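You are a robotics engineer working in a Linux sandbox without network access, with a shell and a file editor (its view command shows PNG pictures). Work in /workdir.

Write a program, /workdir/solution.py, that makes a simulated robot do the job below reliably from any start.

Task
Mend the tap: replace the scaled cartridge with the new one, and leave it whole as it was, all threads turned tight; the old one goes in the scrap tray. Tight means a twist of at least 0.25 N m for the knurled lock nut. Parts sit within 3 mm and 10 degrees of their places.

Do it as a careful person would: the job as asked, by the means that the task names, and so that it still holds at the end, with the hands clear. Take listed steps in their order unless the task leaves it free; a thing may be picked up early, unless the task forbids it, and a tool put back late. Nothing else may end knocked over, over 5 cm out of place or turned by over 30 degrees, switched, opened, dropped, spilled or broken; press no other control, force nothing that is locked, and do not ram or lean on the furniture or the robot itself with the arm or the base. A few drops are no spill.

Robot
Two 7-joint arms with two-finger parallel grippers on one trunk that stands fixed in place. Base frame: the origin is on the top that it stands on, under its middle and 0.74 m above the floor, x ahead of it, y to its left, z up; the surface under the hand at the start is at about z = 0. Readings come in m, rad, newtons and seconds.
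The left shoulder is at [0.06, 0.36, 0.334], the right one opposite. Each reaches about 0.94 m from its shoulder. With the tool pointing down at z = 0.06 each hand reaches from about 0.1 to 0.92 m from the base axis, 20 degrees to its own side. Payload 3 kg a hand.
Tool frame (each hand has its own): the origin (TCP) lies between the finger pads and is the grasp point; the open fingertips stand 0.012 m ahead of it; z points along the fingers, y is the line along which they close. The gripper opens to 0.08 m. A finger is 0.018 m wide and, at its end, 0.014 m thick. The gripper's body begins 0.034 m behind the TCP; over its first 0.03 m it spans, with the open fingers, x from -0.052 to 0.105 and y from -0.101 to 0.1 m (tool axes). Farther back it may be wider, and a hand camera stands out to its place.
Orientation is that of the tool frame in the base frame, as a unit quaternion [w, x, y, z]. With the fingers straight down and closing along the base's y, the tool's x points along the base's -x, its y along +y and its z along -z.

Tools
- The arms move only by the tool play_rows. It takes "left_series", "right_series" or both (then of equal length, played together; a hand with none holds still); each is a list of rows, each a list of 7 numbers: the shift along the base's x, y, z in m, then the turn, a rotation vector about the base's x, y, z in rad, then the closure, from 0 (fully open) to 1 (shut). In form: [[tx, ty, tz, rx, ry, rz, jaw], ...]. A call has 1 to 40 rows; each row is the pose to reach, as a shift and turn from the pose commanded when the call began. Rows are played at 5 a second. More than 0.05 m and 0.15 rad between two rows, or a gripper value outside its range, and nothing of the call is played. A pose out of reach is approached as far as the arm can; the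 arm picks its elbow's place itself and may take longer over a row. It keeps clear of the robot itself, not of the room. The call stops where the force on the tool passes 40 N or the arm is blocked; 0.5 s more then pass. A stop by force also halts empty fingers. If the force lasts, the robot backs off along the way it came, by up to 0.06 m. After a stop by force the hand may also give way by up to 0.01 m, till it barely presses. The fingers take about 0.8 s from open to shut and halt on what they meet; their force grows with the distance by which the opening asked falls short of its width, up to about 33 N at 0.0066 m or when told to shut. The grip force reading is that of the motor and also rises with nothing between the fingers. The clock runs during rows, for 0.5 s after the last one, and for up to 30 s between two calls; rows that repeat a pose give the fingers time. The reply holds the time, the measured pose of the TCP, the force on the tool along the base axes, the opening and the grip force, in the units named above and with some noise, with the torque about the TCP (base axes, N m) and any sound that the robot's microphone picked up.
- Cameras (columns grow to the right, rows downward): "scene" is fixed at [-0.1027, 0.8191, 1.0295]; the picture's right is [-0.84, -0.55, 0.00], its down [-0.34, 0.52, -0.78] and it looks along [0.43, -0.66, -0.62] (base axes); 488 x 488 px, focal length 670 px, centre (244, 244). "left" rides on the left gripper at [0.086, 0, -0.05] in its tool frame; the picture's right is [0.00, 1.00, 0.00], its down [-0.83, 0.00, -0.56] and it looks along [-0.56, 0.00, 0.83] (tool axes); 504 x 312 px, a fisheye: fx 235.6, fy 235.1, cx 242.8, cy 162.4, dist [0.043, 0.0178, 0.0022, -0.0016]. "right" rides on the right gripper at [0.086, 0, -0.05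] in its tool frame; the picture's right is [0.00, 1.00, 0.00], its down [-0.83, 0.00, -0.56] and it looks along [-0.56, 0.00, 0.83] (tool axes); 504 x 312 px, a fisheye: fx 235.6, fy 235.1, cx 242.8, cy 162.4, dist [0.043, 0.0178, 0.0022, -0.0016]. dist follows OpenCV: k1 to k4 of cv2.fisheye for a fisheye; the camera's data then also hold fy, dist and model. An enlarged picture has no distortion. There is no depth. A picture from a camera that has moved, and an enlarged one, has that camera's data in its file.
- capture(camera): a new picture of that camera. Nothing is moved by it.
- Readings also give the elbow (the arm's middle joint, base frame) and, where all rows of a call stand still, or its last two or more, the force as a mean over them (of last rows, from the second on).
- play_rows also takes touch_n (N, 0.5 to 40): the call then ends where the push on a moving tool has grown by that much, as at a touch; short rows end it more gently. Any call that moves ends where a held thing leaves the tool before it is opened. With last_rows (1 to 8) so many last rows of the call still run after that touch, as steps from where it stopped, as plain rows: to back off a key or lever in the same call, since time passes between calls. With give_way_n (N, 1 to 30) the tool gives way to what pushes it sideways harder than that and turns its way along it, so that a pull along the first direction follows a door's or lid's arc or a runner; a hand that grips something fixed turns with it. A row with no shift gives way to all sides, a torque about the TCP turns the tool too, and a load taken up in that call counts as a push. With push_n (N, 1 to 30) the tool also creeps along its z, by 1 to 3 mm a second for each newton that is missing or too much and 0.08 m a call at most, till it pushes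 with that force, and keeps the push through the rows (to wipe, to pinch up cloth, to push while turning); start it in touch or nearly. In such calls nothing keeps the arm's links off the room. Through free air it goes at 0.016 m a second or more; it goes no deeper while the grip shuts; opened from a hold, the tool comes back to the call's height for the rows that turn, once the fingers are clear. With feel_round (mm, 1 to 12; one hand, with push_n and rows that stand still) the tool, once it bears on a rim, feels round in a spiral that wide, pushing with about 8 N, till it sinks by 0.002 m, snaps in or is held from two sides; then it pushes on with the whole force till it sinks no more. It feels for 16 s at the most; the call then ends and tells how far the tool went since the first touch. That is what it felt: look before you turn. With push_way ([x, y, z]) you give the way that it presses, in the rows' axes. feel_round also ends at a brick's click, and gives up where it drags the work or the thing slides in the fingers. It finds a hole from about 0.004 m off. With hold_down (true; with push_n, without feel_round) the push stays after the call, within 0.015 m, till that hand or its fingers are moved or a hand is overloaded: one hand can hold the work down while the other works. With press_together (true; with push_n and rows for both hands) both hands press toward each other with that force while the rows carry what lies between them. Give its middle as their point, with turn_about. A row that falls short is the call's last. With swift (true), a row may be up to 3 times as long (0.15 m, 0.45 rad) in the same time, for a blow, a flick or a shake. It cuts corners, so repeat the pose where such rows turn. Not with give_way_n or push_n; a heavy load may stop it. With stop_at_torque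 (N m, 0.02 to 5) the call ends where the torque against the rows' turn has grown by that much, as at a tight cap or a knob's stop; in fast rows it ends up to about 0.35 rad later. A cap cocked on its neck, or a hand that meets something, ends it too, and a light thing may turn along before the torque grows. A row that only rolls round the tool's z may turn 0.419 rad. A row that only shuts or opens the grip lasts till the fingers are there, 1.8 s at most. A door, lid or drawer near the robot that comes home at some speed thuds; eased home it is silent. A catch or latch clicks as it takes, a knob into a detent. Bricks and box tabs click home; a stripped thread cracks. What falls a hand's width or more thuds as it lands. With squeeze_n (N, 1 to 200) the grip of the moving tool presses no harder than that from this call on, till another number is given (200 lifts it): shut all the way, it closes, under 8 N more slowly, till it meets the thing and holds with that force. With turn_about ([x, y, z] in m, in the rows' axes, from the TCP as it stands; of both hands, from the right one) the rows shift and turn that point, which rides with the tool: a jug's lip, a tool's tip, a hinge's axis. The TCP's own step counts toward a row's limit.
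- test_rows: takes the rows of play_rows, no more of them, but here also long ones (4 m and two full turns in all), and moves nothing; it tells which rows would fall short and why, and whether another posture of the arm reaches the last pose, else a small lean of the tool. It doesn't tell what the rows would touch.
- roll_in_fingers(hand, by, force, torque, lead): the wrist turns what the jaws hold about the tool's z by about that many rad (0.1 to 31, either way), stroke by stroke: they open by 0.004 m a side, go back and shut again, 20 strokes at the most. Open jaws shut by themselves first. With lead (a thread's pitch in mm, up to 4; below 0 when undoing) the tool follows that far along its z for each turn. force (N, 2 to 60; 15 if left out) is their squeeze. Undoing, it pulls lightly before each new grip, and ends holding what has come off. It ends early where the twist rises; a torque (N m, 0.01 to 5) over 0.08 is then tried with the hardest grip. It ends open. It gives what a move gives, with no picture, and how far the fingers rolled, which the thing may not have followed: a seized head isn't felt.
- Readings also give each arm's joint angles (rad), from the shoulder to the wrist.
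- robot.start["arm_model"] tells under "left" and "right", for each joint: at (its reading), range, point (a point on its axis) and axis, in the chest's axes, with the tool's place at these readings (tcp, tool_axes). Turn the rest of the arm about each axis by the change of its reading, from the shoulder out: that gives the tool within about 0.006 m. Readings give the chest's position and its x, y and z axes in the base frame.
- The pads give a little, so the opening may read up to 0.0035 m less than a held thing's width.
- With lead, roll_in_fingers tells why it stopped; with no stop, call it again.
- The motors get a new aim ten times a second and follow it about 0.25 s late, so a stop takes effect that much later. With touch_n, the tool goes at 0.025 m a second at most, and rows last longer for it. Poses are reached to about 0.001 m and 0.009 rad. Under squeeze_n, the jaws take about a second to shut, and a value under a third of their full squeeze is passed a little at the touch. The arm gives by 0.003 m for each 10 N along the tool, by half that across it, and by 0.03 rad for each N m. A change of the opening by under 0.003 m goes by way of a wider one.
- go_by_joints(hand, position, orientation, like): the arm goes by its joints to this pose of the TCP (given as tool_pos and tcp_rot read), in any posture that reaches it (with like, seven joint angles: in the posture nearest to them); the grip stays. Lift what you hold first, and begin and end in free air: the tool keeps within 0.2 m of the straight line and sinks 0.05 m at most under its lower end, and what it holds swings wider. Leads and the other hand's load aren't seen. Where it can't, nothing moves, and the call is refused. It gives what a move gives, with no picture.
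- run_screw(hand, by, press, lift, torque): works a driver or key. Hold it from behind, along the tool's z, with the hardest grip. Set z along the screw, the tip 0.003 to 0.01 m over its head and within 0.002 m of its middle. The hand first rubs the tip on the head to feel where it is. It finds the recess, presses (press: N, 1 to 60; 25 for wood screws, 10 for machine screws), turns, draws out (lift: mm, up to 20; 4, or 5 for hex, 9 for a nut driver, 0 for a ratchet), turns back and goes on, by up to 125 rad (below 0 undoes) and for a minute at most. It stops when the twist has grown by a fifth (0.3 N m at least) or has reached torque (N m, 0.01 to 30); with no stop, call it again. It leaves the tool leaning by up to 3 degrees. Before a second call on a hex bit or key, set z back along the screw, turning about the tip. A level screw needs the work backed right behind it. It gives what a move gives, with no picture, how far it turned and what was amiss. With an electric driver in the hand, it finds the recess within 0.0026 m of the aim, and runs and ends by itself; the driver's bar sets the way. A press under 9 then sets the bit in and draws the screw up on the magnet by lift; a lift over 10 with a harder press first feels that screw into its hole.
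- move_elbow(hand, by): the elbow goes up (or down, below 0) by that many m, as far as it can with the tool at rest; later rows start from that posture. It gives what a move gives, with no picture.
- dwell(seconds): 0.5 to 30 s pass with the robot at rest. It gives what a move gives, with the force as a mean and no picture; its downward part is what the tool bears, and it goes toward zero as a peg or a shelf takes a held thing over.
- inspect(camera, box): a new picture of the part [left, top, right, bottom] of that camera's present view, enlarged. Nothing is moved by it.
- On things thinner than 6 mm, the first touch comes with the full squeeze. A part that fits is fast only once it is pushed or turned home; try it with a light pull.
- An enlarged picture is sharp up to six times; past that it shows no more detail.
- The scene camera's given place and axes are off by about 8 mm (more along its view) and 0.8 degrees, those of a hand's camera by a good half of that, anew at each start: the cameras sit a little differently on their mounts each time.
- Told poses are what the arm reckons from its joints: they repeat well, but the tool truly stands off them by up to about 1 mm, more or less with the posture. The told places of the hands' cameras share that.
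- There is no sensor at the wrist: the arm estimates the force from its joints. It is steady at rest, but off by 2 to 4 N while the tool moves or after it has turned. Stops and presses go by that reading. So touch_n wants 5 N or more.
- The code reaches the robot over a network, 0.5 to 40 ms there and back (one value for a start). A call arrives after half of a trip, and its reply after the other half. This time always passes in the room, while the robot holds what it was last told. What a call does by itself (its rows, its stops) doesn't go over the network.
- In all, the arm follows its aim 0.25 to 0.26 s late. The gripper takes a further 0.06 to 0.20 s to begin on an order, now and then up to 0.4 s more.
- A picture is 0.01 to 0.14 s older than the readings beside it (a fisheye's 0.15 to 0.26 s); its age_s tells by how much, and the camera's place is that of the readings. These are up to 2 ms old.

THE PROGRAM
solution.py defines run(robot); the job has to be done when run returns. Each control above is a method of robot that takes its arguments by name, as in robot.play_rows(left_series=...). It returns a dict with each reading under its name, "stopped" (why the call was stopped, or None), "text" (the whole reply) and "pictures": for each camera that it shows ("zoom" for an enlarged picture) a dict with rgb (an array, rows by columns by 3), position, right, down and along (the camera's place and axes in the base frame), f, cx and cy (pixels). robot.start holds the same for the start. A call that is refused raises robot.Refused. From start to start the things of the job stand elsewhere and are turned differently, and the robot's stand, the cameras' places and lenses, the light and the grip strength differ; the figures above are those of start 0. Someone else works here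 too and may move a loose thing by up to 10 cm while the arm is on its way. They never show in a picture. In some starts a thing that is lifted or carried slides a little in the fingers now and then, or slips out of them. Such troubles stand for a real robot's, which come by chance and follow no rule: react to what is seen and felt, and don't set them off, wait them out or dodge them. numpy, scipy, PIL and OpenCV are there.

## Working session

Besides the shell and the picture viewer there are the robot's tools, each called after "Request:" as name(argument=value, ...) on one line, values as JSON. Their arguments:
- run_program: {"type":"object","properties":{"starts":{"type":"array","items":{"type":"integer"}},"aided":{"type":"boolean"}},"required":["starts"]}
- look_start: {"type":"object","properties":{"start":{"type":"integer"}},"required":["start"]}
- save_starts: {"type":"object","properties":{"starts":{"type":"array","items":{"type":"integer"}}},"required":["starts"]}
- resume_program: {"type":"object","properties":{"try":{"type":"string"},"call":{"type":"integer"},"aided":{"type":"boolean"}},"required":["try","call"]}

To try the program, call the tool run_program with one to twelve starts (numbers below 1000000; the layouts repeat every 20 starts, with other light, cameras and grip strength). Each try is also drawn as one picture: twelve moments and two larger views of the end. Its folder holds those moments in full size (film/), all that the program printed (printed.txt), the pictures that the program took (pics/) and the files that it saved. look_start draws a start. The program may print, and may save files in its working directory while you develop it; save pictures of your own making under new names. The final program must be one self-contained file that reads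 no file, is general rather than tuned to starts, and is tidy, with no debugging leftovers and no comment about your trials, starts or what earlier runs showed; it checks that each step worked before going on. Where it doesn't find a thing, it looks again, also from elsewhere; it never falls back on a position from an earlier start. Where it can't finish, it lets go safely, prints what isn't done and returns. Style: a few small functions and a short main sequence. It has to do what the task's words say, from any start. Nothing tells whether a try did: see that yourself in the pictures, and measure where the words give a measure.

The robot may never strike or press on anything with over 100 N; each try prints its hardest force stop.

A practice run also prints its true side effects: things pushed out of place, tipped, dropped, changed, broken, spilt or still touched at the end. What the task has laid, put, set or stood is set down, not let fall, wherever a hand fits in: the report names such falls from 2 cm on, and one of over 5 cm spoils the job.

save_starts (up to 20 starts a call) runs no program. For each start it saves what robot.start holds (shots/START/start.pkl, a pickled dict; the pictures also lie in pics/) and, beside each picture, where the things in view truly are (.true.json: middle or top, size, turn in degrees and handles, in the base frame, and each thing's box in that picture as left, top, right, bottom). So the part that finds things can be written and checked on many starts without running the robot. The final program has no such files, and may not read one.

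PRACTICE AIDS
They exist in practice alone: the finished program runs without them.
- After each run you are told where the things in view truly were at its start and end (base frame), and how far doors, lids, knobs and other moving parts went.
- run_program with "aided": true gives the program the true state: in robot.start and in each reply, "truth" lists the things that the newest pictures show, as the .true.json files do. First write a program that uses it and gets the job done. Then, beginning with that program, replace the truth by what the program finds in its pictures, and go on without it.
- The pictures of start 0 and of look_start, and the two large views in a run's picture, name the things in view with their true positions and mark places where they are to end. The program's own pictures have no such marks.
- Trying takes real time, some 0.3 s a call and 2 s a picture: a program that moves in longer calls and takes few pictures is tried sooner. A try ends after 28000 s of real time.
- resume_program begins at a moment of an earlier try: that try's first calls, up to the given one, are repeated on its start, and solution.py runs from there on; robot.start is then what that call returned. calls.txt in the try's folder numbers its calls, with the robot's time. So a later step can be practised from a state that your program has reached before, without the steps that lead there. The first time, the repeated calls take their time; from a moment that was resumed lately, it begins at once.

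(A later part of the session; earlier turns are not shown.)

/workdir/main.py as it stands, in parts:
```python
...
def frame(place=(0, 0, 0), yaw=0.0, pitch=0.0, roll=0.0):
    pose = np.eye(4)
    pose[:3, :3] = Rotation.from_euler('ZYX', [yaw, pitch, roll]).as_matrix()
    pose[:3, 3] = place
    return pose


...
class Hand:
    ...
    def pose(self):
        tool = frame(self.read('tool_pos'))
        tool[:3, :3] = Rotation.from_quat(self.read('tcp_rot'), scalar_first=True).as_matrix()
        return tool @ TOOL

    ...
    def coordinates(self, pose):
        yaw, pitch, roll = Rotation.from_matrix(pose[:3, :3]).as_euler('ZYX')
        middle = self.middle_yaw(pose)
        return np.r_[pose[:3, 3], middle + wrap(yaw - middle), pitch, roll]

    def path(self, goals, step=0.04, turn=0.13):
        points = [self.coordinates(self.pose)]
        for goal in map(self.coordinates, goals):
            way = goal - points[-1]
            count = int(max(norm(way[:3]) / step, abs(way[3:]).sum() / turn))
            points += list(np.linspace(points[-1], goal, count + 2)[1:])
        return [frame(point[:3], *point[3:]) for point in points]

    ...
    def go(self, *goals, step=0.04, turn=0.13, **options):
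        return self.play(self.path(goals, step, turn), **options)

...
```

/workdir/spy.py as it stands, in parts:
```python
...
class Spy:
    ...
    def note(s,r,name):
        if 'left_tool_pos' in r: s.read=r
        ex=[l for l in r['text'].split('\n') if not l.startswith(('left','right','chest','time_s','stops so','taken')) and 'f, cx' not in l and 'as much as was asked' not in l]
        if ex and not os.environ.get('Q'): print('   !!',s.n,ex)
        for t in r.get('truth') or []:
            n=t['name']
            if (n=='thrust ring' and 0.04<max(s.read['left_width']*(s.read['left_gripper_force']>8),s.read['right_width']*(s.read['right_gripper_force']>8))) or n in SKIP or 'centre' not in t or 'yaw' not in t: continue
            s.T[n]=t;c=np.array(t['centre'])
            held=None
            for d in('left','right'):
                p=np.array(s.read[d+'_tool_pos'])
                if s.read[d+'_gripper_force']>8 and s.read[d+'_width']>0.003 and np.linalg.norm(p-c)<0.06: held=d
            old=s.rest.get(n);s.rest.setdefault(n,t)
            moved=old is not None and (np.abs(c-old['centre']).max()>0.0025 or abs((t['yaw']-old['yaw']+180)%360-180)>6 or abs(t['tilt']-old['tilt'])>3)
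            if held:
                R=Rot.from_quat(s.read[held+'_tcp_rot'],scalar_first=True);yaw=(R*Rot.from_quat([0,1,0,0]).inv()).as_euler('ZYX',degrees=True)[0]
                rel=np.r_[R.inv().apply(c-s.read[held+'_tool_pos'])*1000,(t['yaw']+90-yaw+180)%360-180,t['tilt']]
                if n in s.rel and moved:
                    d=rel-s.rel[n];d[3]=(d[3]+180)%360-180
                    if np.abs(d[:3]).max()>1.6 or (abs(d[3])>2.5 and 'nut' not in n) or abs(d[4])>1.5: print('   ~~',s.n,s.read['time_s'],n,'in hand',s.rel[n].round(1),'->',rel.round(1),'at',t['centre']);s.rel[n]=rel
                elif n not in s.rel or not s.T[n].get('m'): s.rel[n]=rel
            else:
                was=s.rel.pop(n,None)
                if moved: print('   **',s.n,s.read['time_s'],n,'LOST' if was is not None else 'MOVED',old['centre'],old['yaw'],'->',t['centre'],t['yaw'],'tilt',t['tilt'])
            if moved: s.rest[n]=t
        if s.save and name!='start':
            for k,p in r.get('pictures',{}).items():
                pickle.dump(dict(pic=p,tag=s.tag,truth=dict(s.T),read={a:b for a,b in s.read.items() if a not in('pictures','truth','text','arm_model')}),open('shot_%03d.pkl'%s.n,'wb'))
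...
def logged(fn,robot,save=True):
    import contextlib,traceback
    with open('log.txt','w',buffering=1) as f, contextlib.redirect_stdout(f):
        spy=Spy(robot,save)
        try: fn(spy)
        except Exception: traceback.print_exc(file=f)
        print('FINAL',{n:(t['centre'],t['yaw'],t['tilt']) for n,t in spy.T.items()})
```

View /tmp/m.png

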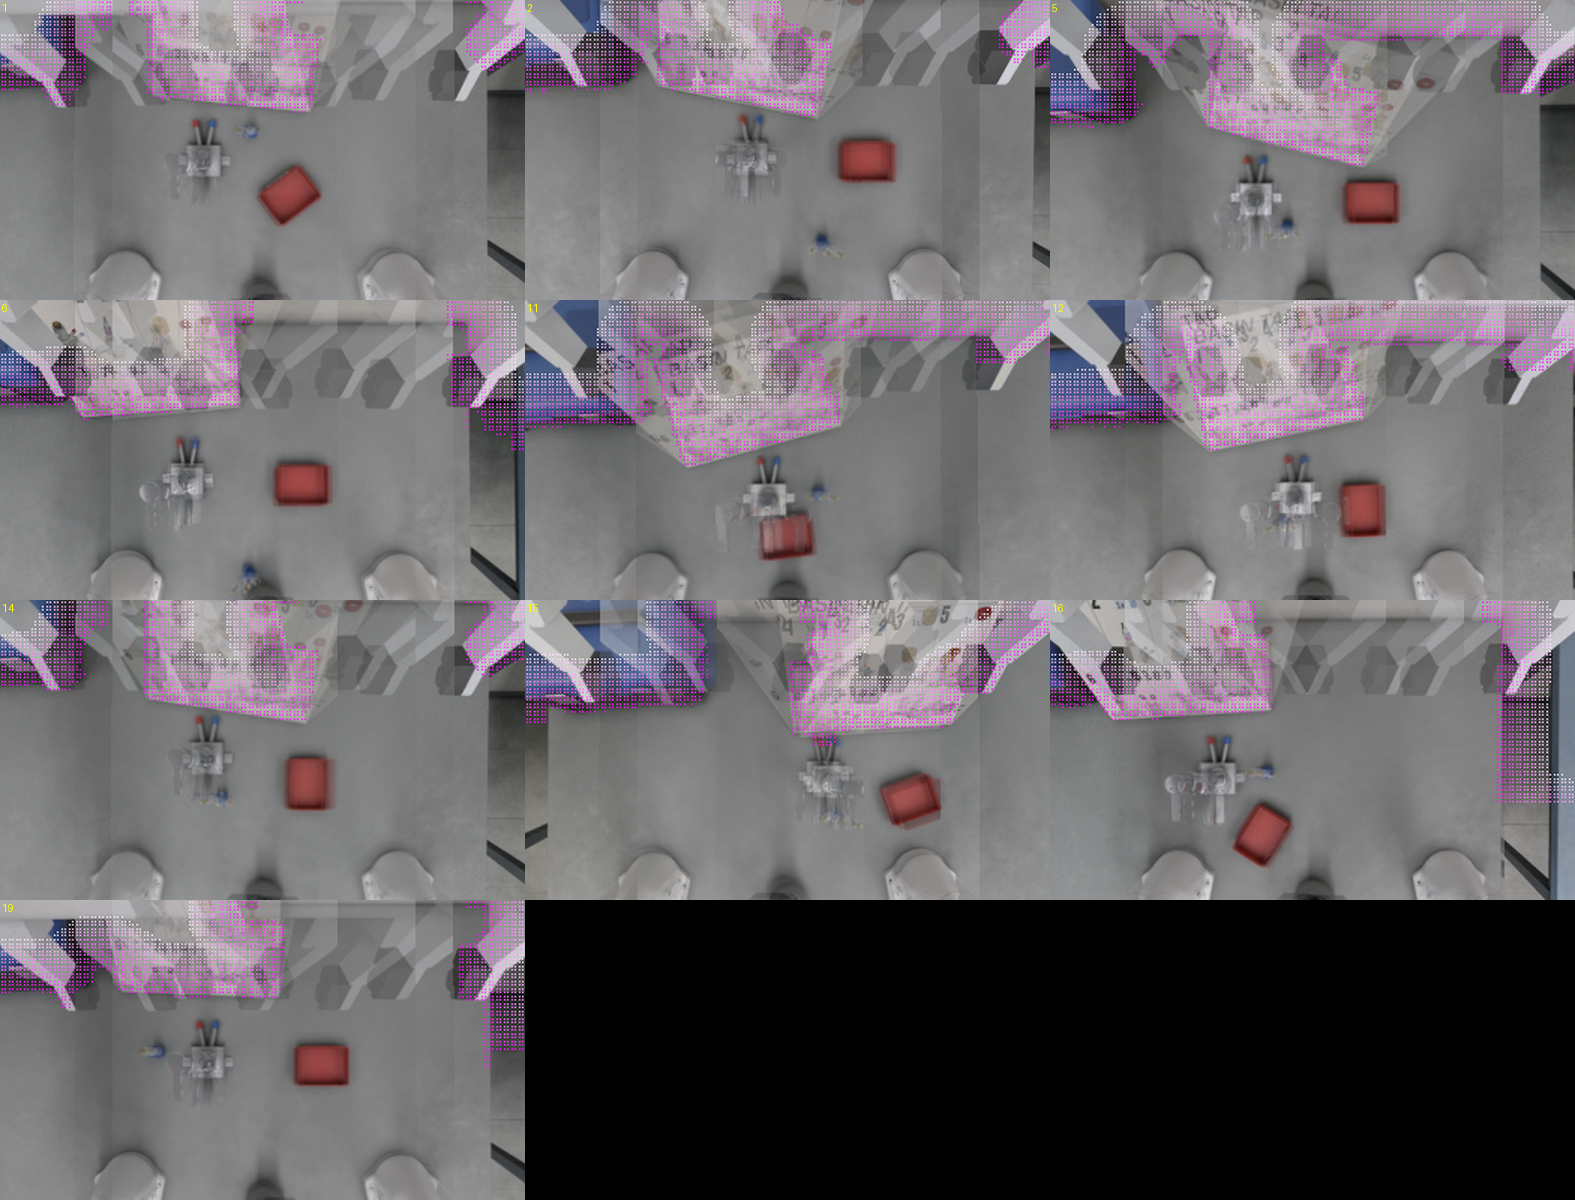

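```bash
cd /workdir && grep -l roll_in runs/*/calls.txt; for f in $(grep -l roll_in runs/*/calls.txt); do d=$(dirname $f); grep roll_in $f | cut -c1-220; grep -ih -E "roll|twist|stroke" $d/printed.txt | cut -c1-330 | head -8; done; grep -h "feel\|felt\|sank" runs/*/log.txt runs/*/printed.txt | cut -c1-400 | head; grep -h "left the tool" runs/*/log.txt | cut -c1-300 | head -4
```

```text
runs/006_start1/calls.txt
runs/007_start1/calls.txt
runs/008_start1/calls.txt
runs/009_start1/calls.txt
runs/010_start1/calls.txt
runs/011_start1/calls.txt
83 94.1 s roll_in_fingers
85 114.3 s roll_in_fingers
87 134.4 s roll_in_fingers
89 154.9 s roll_in_fingers
91 175.3 s roll_in_fingers
93 195.8 s roll_in_fingers
95 216.9 s roll_in_fingers
97 239.1 s roll_in_fingers
roll t 94.1 pos [0.3748, 0.15, 0.1091] rot [ 5.7000e-01 -1.1000e-01  1.7988e+02] F [-2.5, 2.1, 0.6] M [0.25, 0.49, 0.06] w 0.0667 g 0.1 stop 
['stops so far: 2, the hardest at 40 N', 'fingers rolled: -3.142', 'strokes: 2'] ['stopped', 'text', 'stops so far', 'fingers rolled', 'strokes', 'truth', 'pictures']
roll t 114.3 pos [0.3744, 0.1499, 0.11] rot [   0.34   -0.34 -179.77] F [-2.2, 1.8, 1.7] M [0.18, 0.59, 0.1] w 0.0667 g 0.0 stop 
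['stops so far: 2, the hardest at 40 N', 'fingers rolled: -3.142', 'strokes: 3'] ['stopped', 'text', 'stops so far', 'fingers rolled', 'strokes', 'truth', 'pictures']
roll t 134.4 pos [0.376, 0.149, 0.1118] rot [   1.26   -1.04 -179.44] F [-0.8, 2.8, 1.4] M [0.07, 0.71, 0.04] w 0.0667 g 0.1 stop 
['stops so far: 2, the hardest at 40 N', 'fingers rolled: -3.142', 'strokes: 3'] ['stopped', 'text', 'stops so far', 'fingers rolled', 'strokes', 'truth', 'pictures']
roll t 154.9 pos [0.3751, 0.15, 0.113] rot [   1.83   -0.93 -179.44] F [-1.7, 3.3, 1.3] M [0.2, 0.58, 0.13] w 0.0667 g 0.0 stop 
['stops so far: 2, the hardest at 40 N', 'fingers rolled: -3.142', 'strokes: 3'] ['stopped', 'text', 'stops so far', 'fingers rolled', 'strokes', 'truth', 'pictures']
83 94.1 s roll_in_fingers
85 114.3 s roll_in_fingers
87 134.4 s roll_in_fingers
89 154.9 s roll_in_fingers
91 175.3 s roll_in_fingers
93 195.8 s roll_in_fingers
95 216.9 s roll_in_fingers
97 239.1 s roll_in_fingers
83 94.1 s roll_in_fingers
85 114.3 s roll_in_fingers
87 134.4 s roll_in_fingers
89 154.9 s roll_in_fingers
91 175.3 s roll_in_fingers
93 195.8 s roll_in_fingers
95 216.9 s roll_in_fingers
97 239.1 s roll_in_fingers
83 94.1 s roll_in_fingers
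85 114.3 s roll_in_fingers
87 134.4 s roll_in_fingers
89 154.9 s roll_in_fingers
91 175.3 s roll_in_fingers
93 195.8 s roll_in_fingers
95 216.9 s roll_in_fingers
97 239.1 s roll_in_fingers
183 422.9 s roll_in_fingers
roll t 422.9 pos [0.375, 0.1492, 0.1064] rot [ -0.18  -0.54 -70.21] F [4.3, -2.0, -1.4] M [0.1, -0.01, 0.1] w 0.0667 g 0.1 stop 
['fingers rolled: 16.93', 'strokes: 6']
83 94.1 s roll_in_fingers
85 114.3 s roll_in_fingers
87 134.4 s roll_in_fingers
89 154.9 s roll_in_fingers
91 175.3 s roll_in_fingers
93 195.8 s roll_in_fingers
95 216.9 s roll_in_fingers
97 239.1 s roll_in_fingers
183 422.9 s roll_in_fingers
['time_s: 422.9', 'right_tool_pos: [0.3752, 0.1492, 0.1064]', 'right_tcp_rot: [0.002, 0.575, 0.818, -0.004]', 'right_wrist_force: [4.3, -2.0, -1.4]', 'right_mean force: [4.11, -1.5, -1.7]', 'right_moment: [0.1, -0.01, 0.1]', 'right_width: 0.0667', 'right_gripper_force: 0.1', 'right_joint angles: [1.351, 0.511, -0.337, 2.023, 0.2
83 94.1 s roll_in_fingers
85 114.3 s roll_in_fingers
87 134.4 s roll_in_fingers
89 154.9 s roll_in_fingers
91 175.3 s roll_in_fingers
93 195.8 s roll_in_fingers
95 216.9 s roll_in_fingers
97 239.1 s roll_in_fingers
183 422.9 s roll_in_fingers
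  felt dz 0.0059
   !! 169 ['the left tool went since the first touch: [-0.0017, 0.0018, -0.0001]', 'stopped in row 5 (left hand): it sank and bears again, or is held from two sides; the commanded pose is now the measured one']
  felt dz -0.0002
   !! 141 ['stopped in row 3 (left hand): the held thing left the tool; the commanded pose is now the measured one']
   !! 53 ['heard: pop', 'stopped in row 6 (right hand): the held thing left the tool; the commanded pose is now the measured one']
   !! 129 ['stopped in row 6 (right hand): the held thing left the tool; the commanded pose is now the measured one']
   !! 105 ['stopped in row 5 (left hand): the held thing left the tool; the commanded pose is now the measured one']
```

```bash
cd /workdir && grep -h "twist" runs/017*/log.txt | awk '{print $NF}' | sort -n | uniq -c | awk '{printf "%s ",$2}'; echo; grep -H -E "~~|\*\*" runs/017*/log.txt | cut -c10-200 | head -50
```

```text
30.6 30.7 30.8 31.0 31.3 31.6 32.0 32.4 32.5 32.6 32.7 32.9 33.0 33.2 33.3 33.7 33.8 34.0 34.2 34.6 36.4 37.0 37.4 37.6 37.8 38.0 38.1 38.3 39.6 40.0 40.1 40.6 
start11/log.txt:   ** 67 79.0 dome cover LOST [0.276, 0.05, 0.128] -90.0 -> [0.275, 0.044, 0.122] -92.0 tilt 15
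start11/log.txt:         ~~^^^^^
start11/log.txt:                     ~~~~~~~~~~~~~~~~~~~~~^^
start11/log.txt:                        ~~~~~~~~^^^
start11/log.txt:                                                                    ~~~~~~~~^^^
start12/log.txt:   ** 123 188.7 thrust ring LOST [0.4, 0.389, 0.133] -135.0 -> [0.391, 0.375, 0.006] -152.0 tilt 3
start12/log.txt:         ~~^^^^^
start12/log.txt:                     ~~~~~~~~~~~~~~~~~~~~~^^
start12/log.txt:                                      ~~~~~^^^
start12/log.txt:                                                            ~~~~~~~~^^^
start15/log.txt:   ** 141 213.8 new cartridge LOST [0.23, -0.123, 0.037] -17.0 -> [0.22, -0.192, 0.017] -8.0 tilt 90
start15/log.txt:         ~~^^^^^
start15/log.txt:                     ~~~~~~~~~~~~~~~~~~~~~^^
start15/log.txt:                                      ~~~~~^^^
start15/log.txt:                                                            ~~~~~~~~^^^
start16/log.txt:   ** 53 60.0 dome cover LOST [0.325, 0.25, 0.1] -90.0 -> [0.321, 0.263, 0.125] -92.0 tilt 30
start16/log.txt:         ~~^^^^^
start16/log.txt:                     ~~~~~~~~~~~~~~~~~~~~~^^
start16/log.txt:                        ~~~~~~~~^^^
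start16/log.txt:                                      ~~~~~~~~^^^
start18/log.txt:   ** 253 385.2 tap lever LOST [0.348, 0.201, 0.141] -90.0 -> [0.348, 0.201, 0.139] -90.0 tilt 6
start3/log.txt:   ~~ 142 215.8 new cartridge in hand [ 0.4 -1.5 31.4 90.1  0. ] -> [ 0.5 -2.2 34.  89.8  0. ] at [0.323, 0.101, 0.15]
start3/log.txt:         ~~^^^^^
start3/log.txt:                     ~~~~~~~~~~~~~~~~~~~~~^^
start3/log.txt:                                      ~~~~~^^^
start3/log.txt:                                                            ~~~~~~~~^^^
start4/log.txt:         ~~^^^^^
start4/log.txt:                     ~~~~~~~~~~~~~~~~~~~~~^^
start4/log.txt:                        ~~~~~~~~^^^
start4/log.txt:                                      ~~~~~~~~^^^
start5/log.txt:   ** 111 177.8 knurled lock nut LOST [0.484, 0.409, 0.129] -130.0 -> [0.541, 0.438, 0.017] 51.0 tilt 180
start5/log.txt:         ~~^^^^^
start5/log.txt:                     ~~~~~~~~~~~~~~~~~~~~~^^
start5/log.txt:                                      ~~~~~^^^
start5/log.txt:                                                            ~~~~~~~~^^^
start6/log.txt:         ~~^^^^^
start6/log.txt:                     ~~~~~~~~~~~~~~~~~~~~~^^
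start6/log.txt:                                      ~~~~~^^^
start6/log.txt:                                                            ~~~~~~~~^^^
start7/log.txt:         ~~^^^^^
start7/log.txt:                     ~~~~~~~~~~~~~~~~~~~~~^^
start7/log.txt:                        ~~~~~~~~^^^
start7/log.txt:                                      ~~~~~~~~^^^
```

```bash
cd /workdir && grep -h '!!' runs/*/log.txt | sed -E 's/^ +!! [0-9]+ //; s/[0-9.-]+/#/g; s/left|right/S/g' | cut -c1-420 | sort | uniq -c | sort -rn | head -20; grep -h "time_s: 422.9" runs/010_start1/printed.txt | cut -c700-1500
```

```text
     15 ['stopped in row # (S hand): the force on the tool passed its limit at # N (the readings are from after the stop); the commanded pose is now the measured one']
     12 ['heard: pop']
      3 ['stopped in row # (S hand): the held thing S the tool; the commanded pose is now the measured one']
      2 ['heard: thud']
      2 ['heard: snap']
      1 ['the S tool went since the first touch: [#, #, #]']
      1 ['stopped in row # (S hand): the force on the tool passed its limit at # N (the readings are from after the stop) (hand on the other arm); the commanded pose is now the measured one']
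      1 ['heard: pop', 'stopped in row # (S hand): the held thing S the tool; the commanded pose is now the measured one']
```

```bash
cd /workdir && sed -i "s/l.startswith(('left','right','chest'/l.startswith(('left_','right_','chest'/" spy.py && cat > solution.py <<'E'
import sys; sys.path.insert(0,'/workdir')
from spy import logged
from main import *
def exp(robot):
    H=[Hand(robot,side) for side in('left','right')];robot.tag='survey'
    for h in H: h.go(frame((*h.pose[:2,3],.42)),frame((.33,.62*h.sign,.42)))
    h=H[0]
    for P in [frame((.35,.3,.3)),frame((.25,.3,.12)),frame((.35,.3,.2)),frame((.35,.3,.2),2.2),frame((.35,.3,.2),0),frame((.2,.04,.25),0,.6),frame((.06,.02,.25),0,.6),frame((.25,.04,.3),0,.6)]:
        print(h.go(P),h.reply['stopped'],h.coordinates(P).round(3),h.coordinates(h.pose).round(3))
def run(robot): logged(exp,robot)
E
cat src/*.py > main.py
```

```text
(no output)
```

Request:
run_program(starts=[0], aided=true)

```text
start 0: the program ran to its end; ended at 31 s after 10 calls; force stops 0; side effects: none; picture: runs/022_start0/film.png
truly, at the start (base frame, m): new cartridge middle [0.208, -0.03, 0.037], turned -42.0 degrees; tap lever middle [0.299, 0.05, 0.14], turned -90.0 degrees; dome cover middle [0.325, 0.05, 0.1], turned -90.0 degrees; scrap top [0.186, -0.169, 0.004], turned -23.0 degrees; leaflet middle [0.559, -0.004, 0.133], turned -92.0 degrees; tool box lid middle [0.614, 0.57, 0.167], turned to -0.0 degrees (shut 0.0, open 105.0)
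truly, at the end (base frame, m): new cartridge middle [0.208, -0.03, 0.037], turned -42.0 degrees; tap lever middle [0.299, 0.05, 0.14], turned -90.0 degrees; dome cover middle [0.325, 0.05, 0.1], turned -90.0 degrees; scrap top [0.186, -0.169, 0.004], turned -23.0 degrees; scrap tray middle [0.186, -0.169, 0.015], turned -23.0 degrees; leaflet middle [0.559, -0.004, 0.133], turned -92.0 degrees
truly, parts that move: tool box lid turns from 0 (shut) to 105 (open) degrees: -0 at the start, -0 to -0 on the way, -0 at the end
```

```bash
cd /workdir && cut -c1-400 runs/022*/log.txt
```

```text
   !! 1 ["left joints allow a turn about the tool's z of: [3.84, -3.84]"]
   !! 2 ["right joints allow a turn about the tool's z of: [3.84, -4.014]"]
   !! 3 ["left joints allow a turn about the tool's z of: [4.712, -2.443]"]
True None [0.35 0.3  0.3  0.   0.   0.  ] [0.35  0.3   0.299 0.002 0.002 0.006]
   !! 4 ["left hand out of reach, approached as far as the arm can: row 4 (row 4: the arm would meet the robot's body; short by 0.031 m and 0.0 rad)", "left joints allow a turn about the tool's z of: [2.967, 0.0]"]
True None [0.25 0.3  0.12 0.   0.   0.  ] [ 0.3    0.3    0.208 -0.    -0.002  0.002]
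   !! 5 ["left hand out of reach, approached as far as the arm can: row 2 (row 2: the arm would meet the robot's body; short by 0.026 m and 0.0 rad)", "left joints allow a turn about the tool's z of: [3.316, 0.0]"]
True None [0.35 0.3  0.2  0.   0.   0.  ] [ 0.324  0.3    0.204 -0.     0.002  0.   ]
   !! 6 ["left joints allow a turn about the tool's z of: [0.524, -6.283]"]
True None [ 0.35   0.3    0.2   -4.083  0.     0.   ] [ 0.35   0.301  0.2   -4.086  0.     0.   ]
   !! 7 ["left joints allow a turn about the tool's z of: [4.538, -2.618]"]
True None [0.35 0.3  0.2  0.   0.   0.  ] [ 0.35   0.3    0.2    0.006 -0.004 -0.006]
   !! 8 ["left joints allow a turn about the tool's z of: [4.189, -1.92]"]
True None [ 0.2   0.04  0.25 -0.    0.6   0.  ] [ 0.2    0.04   0.251 -0.009  0.599  0.006]
   !! 9 ["left joints allow a turn about the tool's z of: [4.538, -1.571]"]
True None [0.06 0.02 0.25 0.   0.6  0.  ] [ 0.059  0.02   0.25  -0.001  0.603 -0.002]
   !! 10 ["left joints allow a turn about the tool's z of: [4.189, -1.92]"]
True None [0.25 0.04 0.3  0.   0.6  0.  ] [ 0.251  0.04   0.3    0.005  0.603 -0.005]
FINAL {'new cartridge': ([0.208, -0.03, 0.037], -42.0, 0), 'tap lever': ([0.299, 0.05, 0.14], -90.0, 3), 'dome cover': ([0.325, 0.05, 0.1], -90.0, 0), 'leaflet': ([0.559, -0.004, 0.133], -92.0, 0), 'scrap tray': ([0.186, -0.169, 0.015], -23.0, 0)}
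```

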